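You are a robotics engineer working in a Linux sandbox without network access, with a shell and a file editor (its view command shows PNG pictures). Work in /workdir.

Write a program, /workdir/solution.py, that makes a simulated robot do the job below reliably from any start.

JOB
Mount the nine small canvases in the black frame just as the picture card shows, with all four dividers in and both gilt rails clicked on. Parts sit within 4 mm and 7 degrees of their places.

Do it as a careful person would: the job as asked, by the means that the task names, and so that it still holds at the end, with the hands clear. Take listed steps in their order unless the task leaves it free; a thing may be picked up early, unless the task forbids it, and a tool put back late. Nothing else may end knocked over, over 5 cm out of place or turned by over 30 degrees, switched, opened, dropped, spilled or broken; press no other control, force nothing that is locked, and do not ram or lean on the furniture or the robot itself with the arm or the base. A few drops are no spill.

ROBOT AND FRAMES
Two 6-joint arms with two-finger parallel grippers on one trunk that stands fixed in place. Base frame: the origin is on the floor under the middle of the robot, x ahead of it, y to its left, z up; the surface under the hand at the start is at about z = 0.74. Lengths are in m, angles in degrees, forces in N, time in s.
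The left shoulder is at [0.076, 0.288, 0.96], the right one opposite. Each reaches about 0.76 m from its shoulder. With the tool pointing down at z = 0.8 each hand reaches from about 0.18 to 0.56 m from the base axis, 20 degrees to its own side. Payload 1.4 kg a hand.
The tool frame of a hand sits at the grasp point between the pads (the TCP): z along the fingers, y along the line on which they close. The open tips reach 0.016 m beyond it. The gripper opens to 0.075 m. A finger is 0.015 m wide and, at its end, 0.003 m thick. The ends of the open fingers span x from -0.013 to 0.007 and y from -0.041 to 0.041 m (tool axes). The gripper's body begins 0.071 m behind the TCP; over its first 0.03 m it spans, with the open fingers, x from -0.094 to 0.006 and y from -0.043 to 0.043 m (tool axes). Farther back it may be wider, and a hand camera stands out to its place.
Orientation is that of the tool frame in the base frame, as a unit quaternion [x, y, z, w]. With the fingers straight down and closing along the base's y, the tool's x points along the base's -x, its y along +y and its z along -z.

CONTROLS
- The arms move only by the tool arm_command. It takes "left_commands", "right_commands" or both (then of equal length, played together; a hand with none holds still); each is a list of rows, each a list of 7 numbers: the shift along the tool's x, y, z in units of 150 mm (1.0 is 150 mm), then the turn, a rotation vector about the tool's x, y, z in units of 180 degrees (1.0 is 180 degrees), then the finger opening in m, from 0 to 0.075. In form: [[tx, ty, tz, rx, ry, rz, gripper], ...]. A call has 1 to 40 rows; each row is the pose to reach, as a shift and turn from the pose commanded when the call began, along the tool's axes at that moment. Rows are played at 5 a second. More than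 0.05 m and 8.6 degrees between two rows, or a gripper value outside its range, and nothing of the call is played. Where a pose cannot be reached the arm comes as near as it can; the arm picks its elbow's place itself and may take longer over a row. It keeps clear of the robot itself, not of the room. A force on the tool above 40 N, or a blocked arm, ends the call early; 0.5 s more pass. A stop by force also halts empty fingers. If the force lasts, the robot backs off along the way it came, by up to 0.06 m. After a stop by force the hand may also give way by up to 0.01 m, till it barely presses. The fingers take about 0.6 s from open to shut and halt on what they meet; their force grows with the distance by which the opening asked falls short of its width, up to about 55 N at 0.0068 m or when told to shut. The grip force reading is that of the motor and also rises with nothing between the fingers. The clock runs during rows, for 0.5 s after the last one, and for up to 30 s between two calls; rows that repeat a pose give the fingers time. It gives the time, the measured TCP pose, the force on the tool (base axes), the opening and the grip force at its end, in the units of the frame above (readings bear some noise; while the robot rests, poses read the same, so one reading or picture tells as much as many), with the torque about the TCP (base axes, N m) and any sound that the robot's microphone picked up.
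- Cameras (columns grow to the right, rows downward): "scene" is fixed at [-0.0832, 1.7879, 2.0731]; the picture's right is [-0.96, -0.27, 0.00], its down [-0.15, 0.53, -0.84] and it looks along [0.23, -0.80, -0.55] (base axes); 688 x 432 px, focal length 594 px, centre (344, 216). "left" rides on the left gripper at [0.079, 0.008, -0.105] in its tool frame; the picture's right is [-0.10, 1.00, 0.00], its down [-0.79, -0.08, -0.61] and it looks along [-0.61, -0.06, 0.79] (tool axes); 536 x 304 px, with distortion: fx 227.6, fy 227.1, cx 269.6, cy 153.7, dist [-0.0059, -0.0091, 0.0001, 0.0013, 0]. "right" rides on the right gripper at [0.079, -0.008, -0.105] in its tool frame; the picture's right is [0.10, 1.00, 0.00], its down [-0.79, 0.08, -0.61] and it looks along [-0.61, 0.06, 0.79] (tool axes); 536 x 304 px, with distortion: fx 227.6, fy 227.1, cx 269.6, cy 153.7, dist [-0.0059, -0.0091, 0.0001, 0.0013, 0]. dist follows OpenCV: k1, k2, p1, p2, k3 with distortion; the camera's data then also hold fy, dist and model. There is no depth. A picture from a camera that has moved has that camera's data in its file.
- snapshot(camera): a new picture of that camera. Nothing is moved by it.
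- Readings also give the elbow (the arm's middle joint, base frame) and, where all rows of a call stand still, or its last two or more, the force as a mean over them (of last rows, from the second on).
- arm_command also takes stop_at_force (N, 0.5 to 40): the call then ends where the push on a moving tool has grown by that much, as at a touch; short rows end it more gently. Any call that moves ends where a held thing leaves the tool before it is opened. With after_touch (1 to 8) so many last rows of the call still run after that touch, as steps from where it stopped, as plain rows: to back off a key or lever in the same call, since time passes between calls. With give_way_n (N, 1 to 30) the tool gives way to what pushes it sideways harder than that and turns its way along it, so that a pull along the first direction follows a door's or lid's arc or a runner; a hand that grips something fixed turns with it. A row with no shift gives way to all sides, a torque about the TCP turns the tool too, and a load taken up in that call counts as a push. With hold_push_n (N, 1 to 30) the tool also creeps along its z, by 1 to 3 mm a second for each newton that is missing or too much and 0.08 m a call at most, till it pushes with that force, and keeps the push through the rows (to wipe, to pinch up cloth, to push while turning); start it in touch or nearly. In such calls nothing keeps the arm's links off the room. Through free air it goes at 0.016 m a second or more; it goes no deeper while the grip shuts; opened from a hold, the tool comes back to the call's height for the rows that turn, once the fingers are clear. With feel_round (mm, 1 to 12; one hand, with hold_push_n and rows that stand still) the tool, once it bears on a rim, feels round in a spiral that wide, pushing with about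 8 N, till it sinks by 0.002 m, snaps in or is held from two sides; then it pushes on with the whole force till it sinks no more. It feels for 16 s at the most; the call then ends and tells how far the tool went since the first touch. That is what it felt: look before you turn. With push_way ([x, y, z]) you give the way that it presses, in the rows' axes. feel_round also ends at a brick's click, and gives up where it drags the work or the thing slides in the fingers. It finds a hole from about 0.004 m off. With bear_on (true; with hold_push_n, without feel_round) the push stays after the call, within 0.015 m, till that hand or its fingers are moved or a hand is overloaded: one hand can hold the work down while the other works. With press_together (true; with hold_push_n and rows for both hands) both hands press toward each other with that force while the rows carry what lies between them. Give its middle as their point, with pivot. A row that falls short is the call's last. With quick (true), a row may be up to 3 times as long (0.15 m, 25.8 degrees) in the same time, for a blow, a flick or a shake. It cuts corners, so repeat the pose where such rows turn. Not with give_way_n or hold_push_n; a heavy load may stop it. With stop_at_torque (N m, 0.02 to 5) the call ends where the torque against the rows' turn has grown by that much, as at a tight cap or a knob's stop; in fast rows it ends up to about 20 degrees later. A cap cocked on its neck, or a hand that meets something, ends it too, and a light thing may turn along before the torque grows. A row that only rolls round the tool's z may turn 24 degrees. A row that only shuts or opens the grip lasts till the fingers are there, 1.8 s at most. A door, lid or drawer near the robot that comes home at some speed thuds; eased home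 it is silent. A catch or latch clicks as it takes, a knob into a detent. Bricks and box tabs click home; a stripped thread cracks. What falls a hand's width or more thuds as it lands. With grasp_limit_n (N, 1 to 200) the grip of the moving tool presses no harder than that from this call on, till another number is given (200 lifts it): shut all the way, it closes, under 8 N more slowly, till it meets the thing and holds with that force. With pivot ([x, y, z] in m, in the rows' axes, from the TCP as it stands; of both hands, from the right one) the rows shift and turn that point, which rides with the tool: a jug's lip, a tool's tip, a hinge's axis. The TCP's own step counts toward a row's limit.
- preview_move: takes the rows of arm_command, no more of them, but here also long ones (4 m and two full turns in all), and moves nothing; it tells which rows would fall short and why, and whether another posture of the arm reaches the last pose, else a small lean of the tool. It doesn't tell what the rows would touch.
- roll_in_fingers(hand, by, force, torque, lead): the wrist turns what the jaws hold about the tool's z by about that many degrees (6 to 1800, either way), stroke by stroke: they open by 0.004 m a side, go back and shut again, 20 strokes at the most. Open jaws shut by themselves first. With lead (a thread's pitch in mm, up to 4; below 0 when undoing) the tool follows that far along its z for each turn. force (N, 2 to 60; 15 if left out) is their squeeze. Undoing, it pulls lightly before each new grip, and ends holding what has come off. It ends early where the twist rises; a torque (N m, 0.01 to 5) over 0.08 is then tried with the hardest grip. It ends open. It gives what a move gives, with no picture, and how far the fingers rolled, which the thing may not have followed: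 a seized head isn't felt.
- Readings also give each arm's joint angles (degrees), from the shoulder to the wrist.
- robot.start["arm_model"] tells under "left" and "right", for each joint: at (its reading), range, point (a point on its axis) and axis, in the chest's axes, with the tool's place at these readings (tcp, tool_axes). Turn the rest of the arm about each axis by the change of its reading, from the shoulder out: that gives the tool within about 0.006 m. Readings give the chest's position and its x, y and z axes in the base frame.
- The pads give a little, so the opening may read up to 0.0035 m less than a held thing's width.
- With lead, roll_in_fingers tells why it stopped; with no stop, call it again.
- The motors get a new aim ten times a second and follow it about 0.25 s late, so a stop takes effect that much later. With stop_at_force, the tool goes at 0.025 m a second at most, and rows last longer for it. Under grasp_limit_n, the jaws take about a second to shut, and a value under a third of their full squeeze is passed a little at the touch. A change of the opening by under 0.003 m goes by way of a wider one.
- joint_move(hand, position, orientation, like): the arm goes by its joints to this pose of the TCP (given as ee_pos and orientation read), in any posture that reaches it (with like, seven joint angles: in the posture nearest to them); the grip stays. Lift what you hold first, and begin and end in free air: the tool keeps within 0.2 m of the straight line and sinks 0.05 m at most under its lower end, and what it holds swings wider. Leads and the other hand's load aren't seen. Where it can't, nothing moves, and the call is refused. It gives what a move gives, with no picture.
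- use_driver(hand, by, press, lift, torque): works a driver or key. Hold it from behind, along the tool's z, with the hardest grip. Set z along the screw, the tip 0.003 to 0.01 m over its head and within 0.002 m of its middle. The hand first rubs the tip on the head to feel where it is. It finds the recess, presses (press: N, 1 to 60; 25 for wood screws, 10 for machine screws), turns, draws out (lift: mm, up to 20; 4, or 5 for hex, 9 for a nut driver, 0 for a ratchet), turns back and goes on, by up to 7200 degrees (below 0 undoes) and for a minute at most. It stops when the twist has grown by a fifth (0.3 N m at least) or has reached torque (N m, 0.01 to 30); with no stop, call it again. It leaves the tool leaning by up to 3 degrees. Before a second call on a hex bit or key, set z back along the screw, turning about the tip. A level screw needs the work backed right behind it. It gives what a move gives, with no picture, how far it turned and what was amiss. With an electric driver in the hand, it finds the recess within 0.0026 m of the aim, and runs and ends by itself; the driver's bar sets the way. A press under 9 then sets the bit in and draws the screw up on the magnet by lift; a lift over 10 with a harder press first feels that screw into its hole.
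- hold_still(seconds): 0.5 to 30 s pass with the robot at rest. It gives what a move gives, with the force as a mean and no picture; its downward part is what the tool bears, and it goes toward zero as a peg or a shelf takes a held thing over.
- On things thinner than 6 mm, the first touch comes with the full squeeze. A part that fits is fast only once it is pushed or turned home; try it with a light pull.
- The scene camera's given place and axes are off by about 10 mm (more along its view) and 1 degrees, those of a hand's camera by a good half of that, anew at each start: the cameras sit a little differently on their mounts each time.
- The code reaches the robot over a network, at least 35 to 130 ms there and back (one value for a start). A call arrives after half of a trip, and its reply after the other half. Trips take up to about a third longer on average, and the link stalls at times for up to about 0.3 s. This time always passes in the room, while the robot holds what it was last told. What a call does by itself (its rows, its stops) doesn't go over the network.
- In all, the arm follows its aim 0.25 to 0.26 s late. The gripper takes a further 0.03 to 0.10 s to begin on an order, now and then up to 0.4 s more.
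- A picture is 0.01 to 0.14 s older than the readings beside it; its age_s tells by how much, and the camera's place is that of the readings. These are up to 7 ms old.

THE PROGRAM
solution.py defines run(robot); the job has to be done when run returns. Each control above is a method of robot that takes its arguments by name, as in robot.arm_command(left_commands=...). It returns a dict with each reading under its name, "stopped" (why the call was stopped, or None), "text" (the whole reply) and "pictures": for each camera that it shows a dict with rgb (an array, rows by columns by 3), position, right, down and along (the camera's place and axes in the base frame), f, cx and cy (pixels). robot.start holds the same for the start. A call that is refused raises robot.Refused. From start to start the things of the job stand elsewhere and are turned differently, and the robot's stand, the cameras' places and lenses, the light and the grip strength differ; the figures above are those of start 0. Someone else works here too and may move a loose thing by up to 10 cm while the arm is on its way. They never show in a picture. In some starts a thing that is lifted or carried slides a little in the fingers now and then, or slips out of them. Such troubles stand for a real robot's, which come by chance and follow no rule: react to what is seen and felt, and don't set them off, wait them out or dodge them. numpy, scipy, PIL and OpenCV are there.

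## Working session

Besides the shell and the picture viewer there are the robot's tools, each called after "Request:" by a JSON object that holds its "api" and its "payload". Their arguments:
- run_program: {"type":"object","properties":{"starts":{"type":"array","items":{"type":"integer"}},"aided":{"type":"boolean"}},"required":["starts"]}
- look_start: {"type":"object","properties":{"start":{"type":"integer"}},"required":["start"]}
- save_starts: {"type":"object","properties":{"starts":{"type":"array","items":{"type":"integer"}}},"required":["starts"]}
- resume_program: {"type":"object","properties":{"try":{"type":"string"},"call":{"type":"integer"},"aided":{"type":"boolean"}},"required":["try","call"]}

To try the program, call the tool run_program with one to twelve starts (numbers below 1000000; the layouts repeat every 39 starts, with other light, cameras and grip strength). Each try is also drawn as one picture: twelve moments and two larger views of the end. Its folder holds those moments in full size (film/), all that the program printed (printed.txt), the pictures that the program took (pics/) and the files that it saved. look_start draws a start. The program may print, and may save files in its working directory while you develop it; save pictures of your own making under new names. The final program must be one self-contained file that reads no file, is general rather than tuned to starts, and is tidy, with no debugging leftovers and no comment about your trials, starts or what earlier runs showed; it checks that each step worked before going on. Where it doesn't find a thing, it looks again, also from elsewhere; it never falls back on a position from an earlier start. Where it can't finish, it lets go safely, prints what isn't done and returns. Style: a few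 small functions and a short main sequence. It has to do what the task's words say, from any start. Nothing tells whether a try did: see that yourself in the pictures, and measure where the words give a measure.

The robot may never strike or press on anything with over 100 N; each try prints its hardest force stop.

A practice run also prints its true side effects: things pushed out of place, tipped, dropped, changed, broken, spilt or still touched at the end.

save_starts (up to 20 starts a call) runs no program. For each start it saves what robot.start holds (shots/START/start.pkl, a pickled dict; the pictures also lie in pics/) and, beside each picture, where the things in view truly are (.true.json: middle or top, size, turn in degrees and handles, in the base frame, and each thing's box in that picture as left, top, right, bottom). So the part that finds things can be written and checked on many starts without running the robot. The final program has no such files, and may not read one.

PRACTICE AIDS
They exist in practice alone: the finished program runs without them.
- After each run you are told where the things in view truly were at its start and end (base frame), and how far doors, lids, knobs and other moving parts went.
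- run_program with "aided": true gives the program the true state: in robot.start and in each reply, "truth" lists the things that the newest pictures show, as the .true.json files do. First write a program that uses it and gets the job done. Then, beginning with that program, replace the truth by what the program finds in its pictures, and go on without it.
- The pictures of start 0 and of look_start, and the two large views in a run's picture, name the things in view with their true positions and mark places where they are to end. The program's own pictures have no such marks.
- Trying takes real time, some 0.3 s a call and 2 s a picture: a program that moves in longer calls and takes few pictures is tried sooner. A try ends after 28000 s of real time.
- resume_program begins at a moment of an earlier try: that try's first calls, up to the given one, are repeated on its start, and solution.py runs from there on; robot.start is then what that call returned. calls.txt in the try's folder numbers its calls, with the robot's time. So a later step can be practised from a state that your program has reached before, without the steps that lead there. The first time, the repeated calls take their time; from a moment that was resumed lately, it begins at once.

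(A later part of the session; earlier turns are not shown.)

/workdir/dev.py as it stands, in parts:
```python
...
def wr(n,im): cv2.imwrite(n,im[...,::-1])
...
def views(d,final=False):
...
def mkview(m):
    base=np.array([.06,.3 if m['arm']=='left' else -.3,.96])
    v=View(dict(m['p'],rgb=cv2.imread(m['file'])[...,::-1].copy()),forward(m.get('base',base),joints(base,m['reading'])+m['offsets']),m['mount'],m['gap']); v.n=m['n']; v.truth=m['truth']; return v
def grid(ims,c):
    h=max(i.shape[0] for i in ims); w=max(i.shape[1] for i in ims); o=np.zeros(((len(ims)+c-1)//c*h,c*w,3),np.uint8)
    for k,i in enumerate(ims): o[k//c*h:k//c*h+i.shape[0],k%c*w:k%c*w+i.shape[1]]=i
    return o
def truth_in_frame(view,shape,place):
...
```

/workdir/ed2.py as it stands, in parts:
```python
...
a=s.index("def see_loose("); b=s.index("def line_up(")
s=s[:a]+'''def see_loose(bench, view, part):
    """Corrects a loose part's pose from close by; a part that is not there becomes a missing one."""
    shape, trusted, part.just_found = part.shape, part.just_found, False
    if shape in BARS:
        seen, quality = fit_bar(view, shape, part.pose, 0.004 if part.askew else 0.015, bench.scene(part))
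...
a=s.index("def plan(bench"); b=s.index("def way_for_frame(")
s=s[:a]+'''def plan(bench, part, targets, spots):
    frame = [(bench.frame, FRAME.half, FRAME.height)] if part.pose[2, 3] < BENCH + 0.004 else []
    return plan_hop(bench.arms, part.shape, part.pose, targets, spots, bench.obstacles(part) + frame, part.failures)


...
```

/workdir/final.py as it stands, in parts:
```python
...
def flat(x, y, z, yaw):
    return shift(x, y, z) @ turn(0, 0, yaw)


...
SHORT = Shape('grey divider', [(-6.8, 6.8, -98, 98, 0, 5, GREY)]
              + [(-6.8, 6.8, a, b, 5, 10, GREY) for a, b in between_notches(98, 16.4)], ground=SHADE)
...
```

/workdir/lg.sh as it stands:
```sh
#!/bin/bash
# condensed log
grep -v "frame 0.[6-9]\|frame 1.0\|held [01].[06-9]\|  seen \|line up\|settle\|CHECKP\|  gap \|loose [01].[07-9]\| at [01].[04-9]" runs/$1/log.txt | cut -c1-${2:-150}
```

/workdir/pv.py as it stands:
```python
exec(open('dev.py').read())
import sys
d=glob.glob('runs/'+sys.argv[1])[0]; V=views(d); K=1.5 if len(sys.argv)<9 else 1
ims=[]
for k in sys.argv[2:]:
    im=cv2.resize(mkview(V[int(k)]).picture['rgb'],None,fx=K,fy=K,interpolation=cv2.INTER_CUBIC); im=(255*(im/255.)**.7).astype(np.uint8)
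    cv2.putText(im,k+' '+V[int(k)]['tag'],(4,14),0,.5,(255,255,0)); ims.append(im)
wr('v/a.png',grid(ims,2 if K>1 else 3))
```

View /workdir/v/b.png

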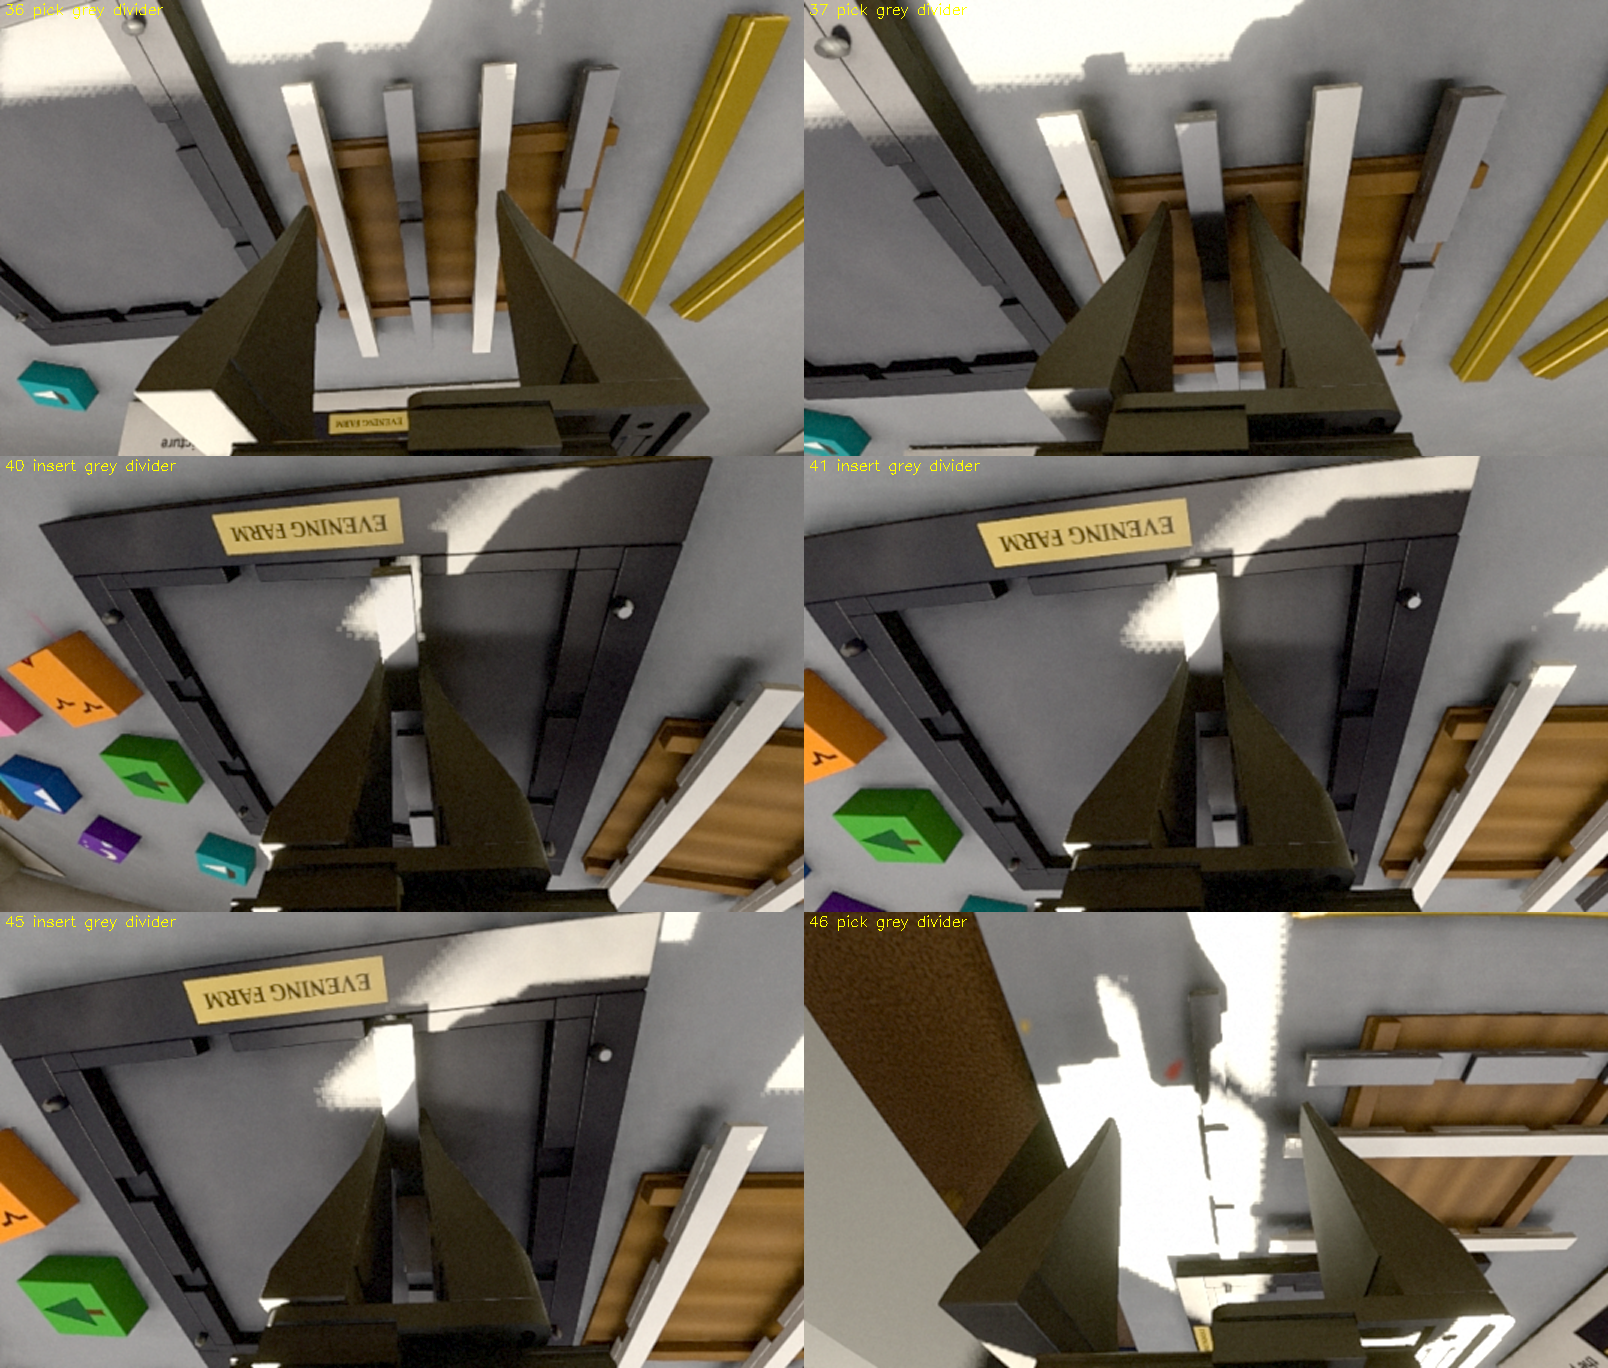

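View /workdir/v/a.png

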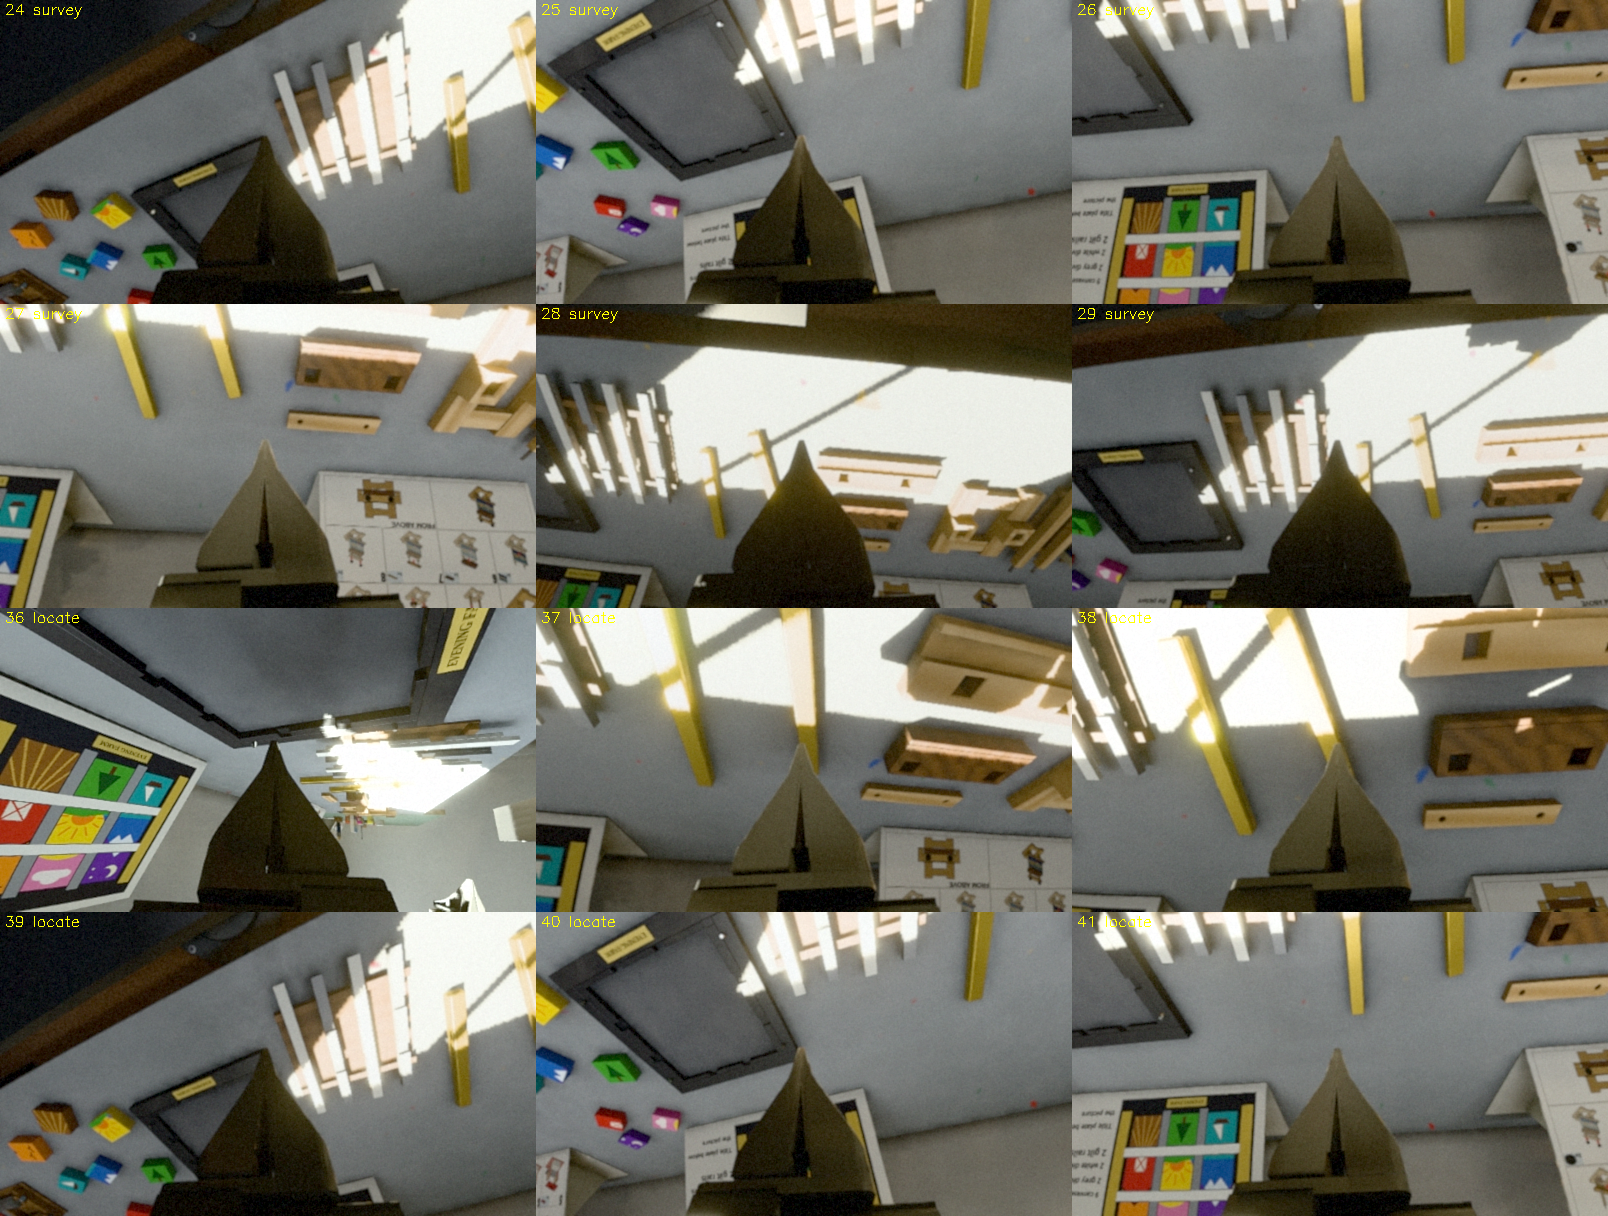

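```bash
cd /workdir && sed -n '/126 PLAN/,/230 PLAN/p' runs/033_start8/log.txt | grep -v settle | cut -c1-140; ./lg.sh 033_start13 150 | tail -42
```

```text
126 PLAN grey divider 0.0 left side -90 lean 0 [434. 273. 751.  90.] [386. 101. 746.  94.] True 
    loose 0.94 [ 1.23 -3.41 -1.02 -0.55  0.45 -0.04] ends 0.83 T(3 -1 2 tilt 0/0) n 36
    dip 1.39 shown 1.00
    at 0.28 [ 1.5   0.05  1.1  -0.32 -0.19  0.07] T(3 1 2 tilt 0/0) n 37
    gap 12.7
    held 0.76 [-2.5  -0.16  0.    0.01 -0.05 -0.08] T(1 4 2 tilt 1/0) n 38
    frame 0.91 [ 4.77  4.07  0.16  0.1  -0.16  0.11]
    held 0.66 [ 0.15  0.05 -0.02 -0.01 -0.02  0.1 ] T(-0 5 1 tilt 0/0) n 39
   line up 0 [ 0.83  2.93 31.05  0.22 -9.93  0.02]
    frame 0.78 [-0.35  0.06 -0.27  0.01  0.07  0.01]
    held 0.56 [ 0.    0.03  0.03  0.   -0.01  0.01] T(-1 5 2 tilt 10/10) n 40
   line up 1 [-0.15  0.11 -0.96  0.33  0.   -0.14]
    frame 0.82 [-0.32 -0.61 -1.14  0.01  0.13 -0.2 ]
   stroke 0 [ 1.32  1.65  6.68 -1.03  0.13 -0.36] [] TRUE(2 -0 z 0..10 yaw -1) n 41
    frame 0.84 [-0.45  0.83  1.46  0.02 -0.08 -0.01]
    held 0.49 [ 0.61  0.01 -0.01  0.    0.03 -0.05] T(-0 5 -1 tilt 9/9) n 42
   line up 0 [ 1.31  1.79  2.25  0.72 -1.05 -0.16]
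    frame 0.82 [-0.19  0.43 -0.22 -0.07 -0.05  0.13]
    held 0.48 [-0.01 -0.12 -0.02  0.    0.01 -0.1 ] T(-1 4 0 tilt 10/10) n 43
   line up 1 [-0.27  0.84 -0.38  0.21  0.05 -0.36]
    frame 0.85 [ 0.17 -0.66 -0.33 -0.08  0.04 -0.04]
    held 0.51 [-0.05  0.14 -0.02  0.    0.03  0.13] T(-0 4 -0 tilt 10/10) n 44
   line up 2 [ 0.39 -0.17  0.05  0.23  0.06  0.25]
    frame 0.78 [-0.77 -1.52 -0.66  0.27  0.17  0.36]
   stroke 1 [ 1.47  1.59  6.86 -1.03  0.27 -0.7 ] [] TRUE(2 -0 z 0..10 yaw -1) n 45
   set down [-0.38 -2.62 -0.53 -0.64 -0.79  0.22]
CHECKPOINT 114 grey divider
230 PLAN grey divider 0.8 left side -90 lean 0 [296. 297. 740.   5.] [388.  99. 745.  94.] True 
   stroke 0 [ 0.63 -0.02 -0.78  0.8   0.01  0.19] [] TRUE(0 0 z 0..1 yaw 0) n 202
   sits lake canvas [0.97 0.73] [ 0.95  0.17 -0.25  0.14] apart 1.48 off [-0.7 -0.1 -0.5 -1.   0.1 -0.3] TRUE(-1 0 z 0..0 yaw 0) n 204
1360 PLAN cloud canvas 5.2 right side -90 lean 30 [ 610. -426.  738.  109.] [ 296.  220.  740. -176.] False 
    at 0.19 [-0.65 -0.07  0.41 -0.55 -0.16 -0.15] T(-3 2 2 tilt 0/1) n 206
    held 0.48 [ 1.85 -0.09  1.88 -0.6   0.88  1.52] T(-5 -5 1 tilt 1/1) n 207
   set down [-0.5  -3.23  6.07 -1.46  0.23  0.16]
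1402 PLAN cloud canvas 0.0 left side 180 lean 0 [ 296.  223.  740. -176.] [329.  21. 745.  94.] True 
   stroke 0 [ 2.16  0.34 -0.61  0.79  0.49  0.38] [] TRUE(-1 -1 z 0..1 yaw 0) n 215
   sits cloud canvas [0.72 1.  ] [0.95 0.3  0.16 0.34] apart 1.46 off [-0.7  0.4  0.7 -1.   0.2  0.8] TRUE(-1 -1 z 0..0 yaw 0) n 217
1471 PLAN moon canvas 5.2 right side 90 lean 30 [ 646. -285.  738. -114.] [ 296. -180.  740.    3.] False 
   set down [-4.13 -1.62 -0.1  -0.01  0.1   0.16]
1512 PLAN moon canvas 0.0 right side -0 lean 0 [ 292. -182.  740.    3.] [330. -49. 747.  93.] True 
   stroke 0 [ 1.54 -0.41 -0.51 -0.63 -0.17 -0.25] [] TRUE(1 -1 z 0..1 yaw 0) n 228
   sits moon canvas [0.86 0.63] [ 0.96 -0.38 -0.57 -0.54] apart 1.47 off [-0.3  1.2  0.2  0.5  1.2  0.2] TRUE(1 0 z 0..0 yaw -1) n 230
1596 PLAN gilt rail 0.0 left side -90 lean 0 [432. 475. 737.  68.] [388. 135. 758.  94.] True 
   TEXT left heard: snap
   stroke 0 [ 2.37 -0.44 -2.31 -0.8  -0.24 -0.47] ['snap'] TRUE(0 0 z 0..0 yaw 0) n 236
    opened ['snap']
   TEXT left heard: pop
   TEXT left heard: snap
   pressed 8 ['snap', 'pop', 'snap'] [ 2.45  0.8  -1.33  0.62 -0.12  0.02]
    frame 0.54 [ 0.56  2.94 -0.35  0.33 -0.01 -0.36]
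    frame 0.54 [ 0.56  2.94 -0.34  0.33 -0.01 -0.36]
  frame again 0.70
   sits gilt rail [0.89 0.33] [1. 0. 0. 0.] apart 0.09 off [ 9.2  6.8  8.4  9.2 -4.7  8.2] TRUE(1 0 z 0..0 yaw 0) n 241
1668 PLAN gilt rail 1.3 left side -90 lean 16 [595. 388. 738.  81.] [500.  24. 757.   4.] True 
   TEXT left heard: pop
    frame 0.41 [-0.66  1.21 -0.97  0.24  1.83  0.42]
    frame 0.42 [-1.05  1.41 -0.66  0.48  1.92  0.7 ]
  frame again 0.42
  frame again 0.41
  frame again 0.21
  frame again 0.43
  frame again 0.48
  frame again 0.42
  frame again 0.42
  frame again 0.28
  frame again 0.43
  frame again 0.49
   set down [ 2.29  1.48  2.01  0.04 -0.34  0.03]
    opened ['pop']
END cpu 94 calls 761
```

```bash
cd /workdir && sed -n '/1596 PLAN/,$p' runs/033_start13/log.txt | grep -v settle | cut -c1-140 | head -44; python3 pv.py 033_start13 236 237 238 239 240 241 242 244 245 246 247 249
```

```text
1596 PLAN gilt rail 0.0 left side -90 lean 0 [432. 475. 737.  68.] [388. 135. 758.  94.] True 
    loose 0.96 [ 0.19 -0.9   0.23  0.29 -0.05  0.72] ends 0.84 T(-5 -5 3 tilt 0/1) n 231
    at 0.92 [-0.32  0.47  1.19  1.07 -0.16  0.33] T(-5 -6 3 tilt 0/1) n 232
    gap 17.3
    held 0.87 [ 0.03  0.25  0.   -0.    0.05  0.49] T(6 -6 2 tilt 0/1) n 233
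    frame 0.81 [-6.23  2.   -1.54  0.    0.12 -0.58]
    held 0.72 [-0.04 -0.17 -0.01 -0.01 -0.08 -0.39] T(0 -2 3 tilt 1/0) n 234
   line up 0 [ 4.71  0.29 34.25  0.19 -0.19 -0.16]
    frame 0.82 [ 0.06  0.22 -0.15  0.17  0.16  0.22]
    held 0.69 [ 0.03 -0.45 -0.02  0.   -0.09 -0.02] T(-0 -2 3 tilt 1/0) n 235
   line up 1 [-0.57 -0.29  1.35 -0.3  -0.09 -0.17]
   TEXT left heard: snap
    frame 0.74 [ 0.82  1.87 -0.79  0.07 -0.25  0.17]
   stroke 0 [ 2.37 -0.44 -2.31 -0.8  -0.24 -0.47] ['snap'] TRUE(0 0 z 0..0 yaw 0) n 236
    opened ['snap']
   TEXT left heard: pop
    frame 0.79 [-1.39 -1.28  0.99  0.03 -0.11  0.07]
   TEXT left heard: snap
   pressed 8 ['snap', 'pop', 'snap'] [ 2.45  0.8  -1.33  0.62 -0.12  0.02]
    frame 0.87 [-0.8  -3.09  0.05 -0.42  0.53  0.34]
    frame 0.54 [ 0.56  2.94 -0.35  0.33 -0.01 -0.36]
    frame 0.54 [ 0.56  2.94 -0.34  0.33 -0.01 -0.36]
  frame again 0.70
    frame 0.70 [-0.41  1.82  1.14  0.11  0.58  0.19]
   sits gilt rail [0.89 0.33] [1. 0. 0. 0.] apart 0.09 off [ 9.2  6.8  8.4  9.2 -4.7  8.2] TRUE(1 0 z 0..0 yaw 0) n 241
CHECKPOINT 713 gilt rail
1668 PLAN gilt rail 1.3 left side -90 lean 16 [595. 388. 738.  81.] [500.  24. 757.   4.] True 
    loose 0.94 [-0.08  0.22 -0.25 -0.25 -0.06 -0.03] ends 0.85 T(-7 -3 3 tilt 0/1) n 242
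    at 0.96 [-1.94 -0.6   4.19  0.96  0.49  0.16] T(-6 -6 -0 tilt 0/1) n 243
    at 0.96 [-1.01 -0.07  1.12  0.88  0.92  0.2 ] T(-6 -7 -1 tilt 0/1) n 244
    gap 16.9
    held 0.94 [ 0.19  0.03 -0.01  0.04  0.04  0.08] T(6 -7 -1 tilt 1/2) n 245
    frame 0.64 [-1.08 -2.75 -0.69  0.14  0.21 -0.21]
    held 0.98 [-0.42  0.47  0.05  0.01  0.27  0.28] T(5 -1 -2 tilt 1/0) n 246
   line up 0 [ 1.24 -1.99 36.31  0.29  0.19  0.77]
   TEXT left heard: pop
    frame 0.41 [-0.66  1.21 -0.97  0.24  1.83  0.42]
    frame 0.42 [-1.05  1.41 -0.66  0.48  1.92  0.7 ]
  frame again 0.42
  frame again 0.41
  frame again 0.21
  frame again 0.43
  frame again 0.48
  frame again 0.42
```

View /workdir/v/a.png

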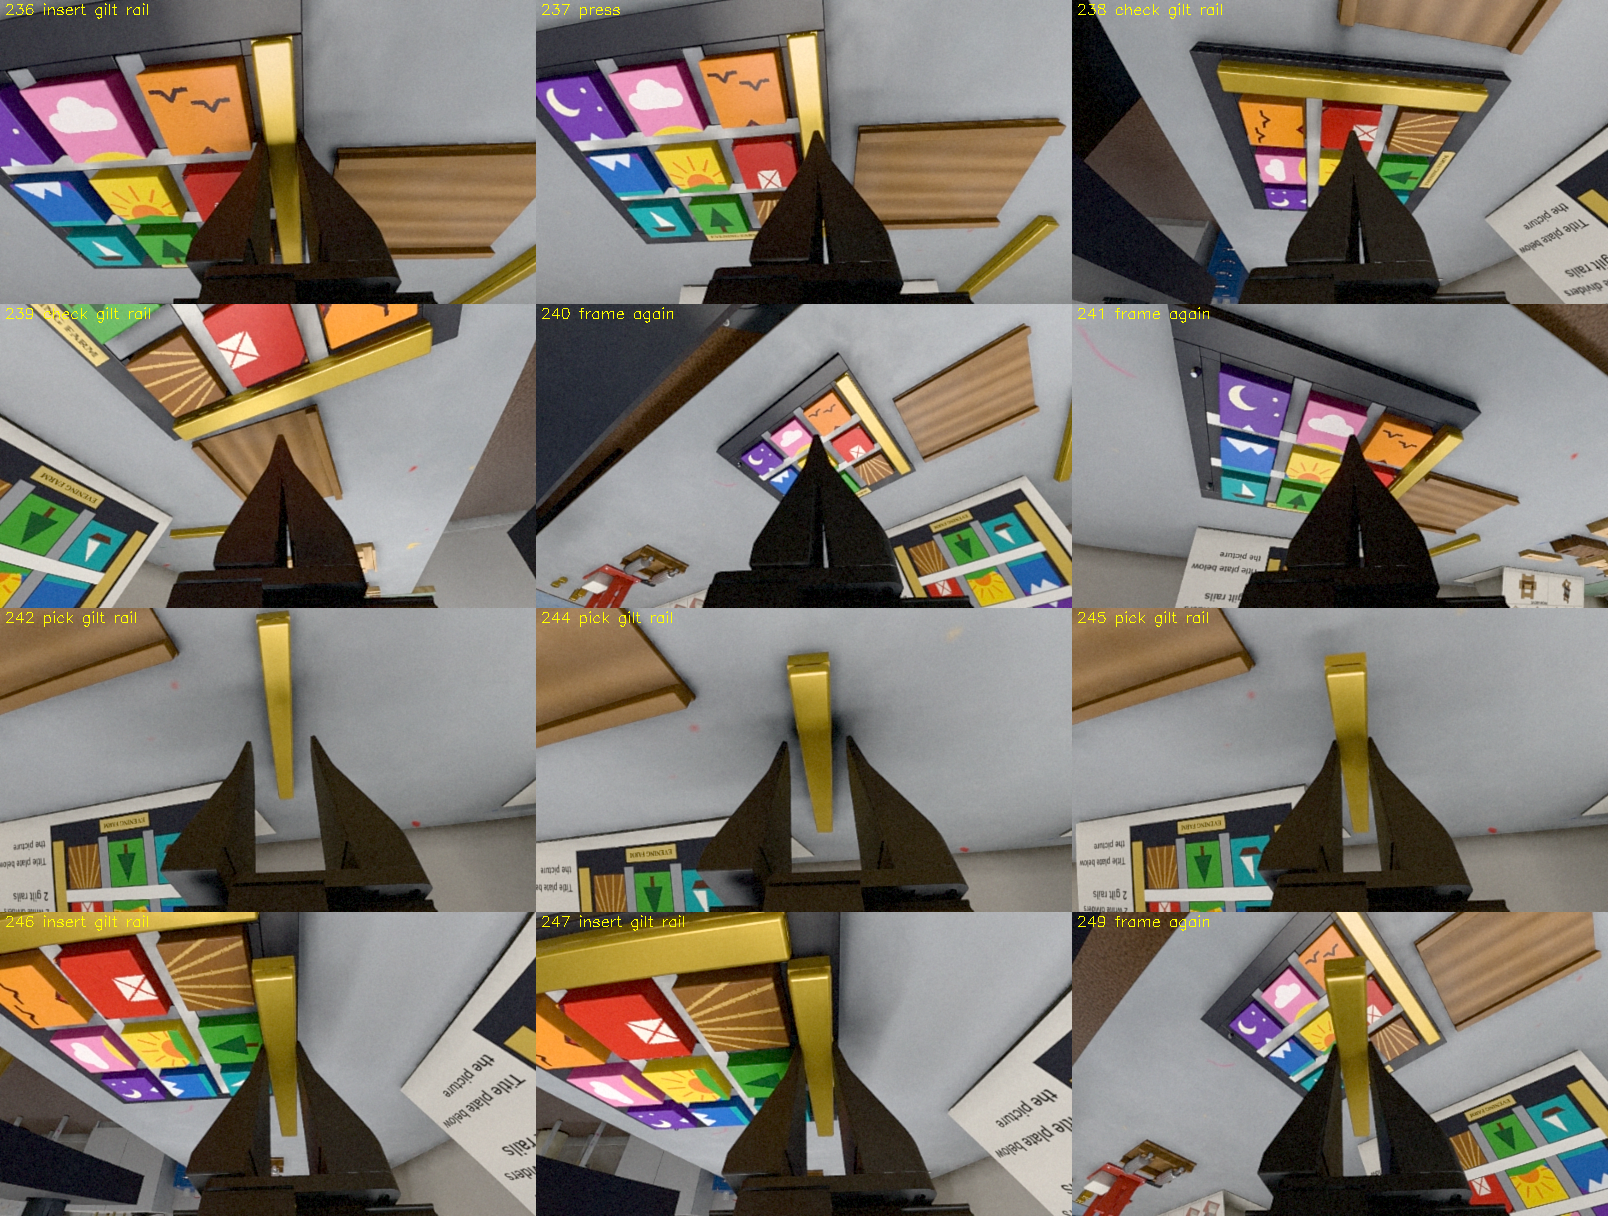

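```bash
cd /workdir && cat > t40.py <<'E'
exec(open('dev.py').read())
V=views('runs/033_start8')
ims=[]
for n in (39,40,41,42,43,44,45):
    v=mkview(V[n]); print(n,truth_in_frame(v,SHORT,flat(-.033,0,.006,180)),[(t['tilt'],t['yaw'],t['centre']) for t in v.truth if t['name']=='short divider' and t['centre'][1]<.15])
    if n in(40,41,44,45): ims.append(cv2.resize(v.picture['rgb'][40:160,200:340],None,fx=6,fy=6,interpolation=cv2.INTER_CUBIC))
wr('v/a.png',grid(ims,2))
E
python3 t40.py
```

```text
39 TRUE(4 3 z 47..48 yaw 0) [(0, -86.0, [0.386, 0.106, 0.799])]
40 TRUE(-1 1 z 14..18 yaw 0) [(10, -86.0, [0.389, 0.101, 0.767])]
41 TRUE(2 -0 z 0..10 yaw -1) [(3, -87.0, [0.391, 0.105, 0.756])]
42 TRUE(0 3 z 10..23 yaw -1) [(9, -87.0, [0.388, 0.103, 0.768])]
43 TRUE(-1 2 z 9..20 yaw -1) [(10, -87.0, [0.389, 0.101, 0.766])]
44 TRUE(-1 1 z 9..21 yaw 0) [(10, -86.0, [0.39, 0.101, 0.766])]
45 TRUE(2 -0 z 0..10 yaw -1) [(3, -87.0, [0.39, 0.106, 0.756])]
```

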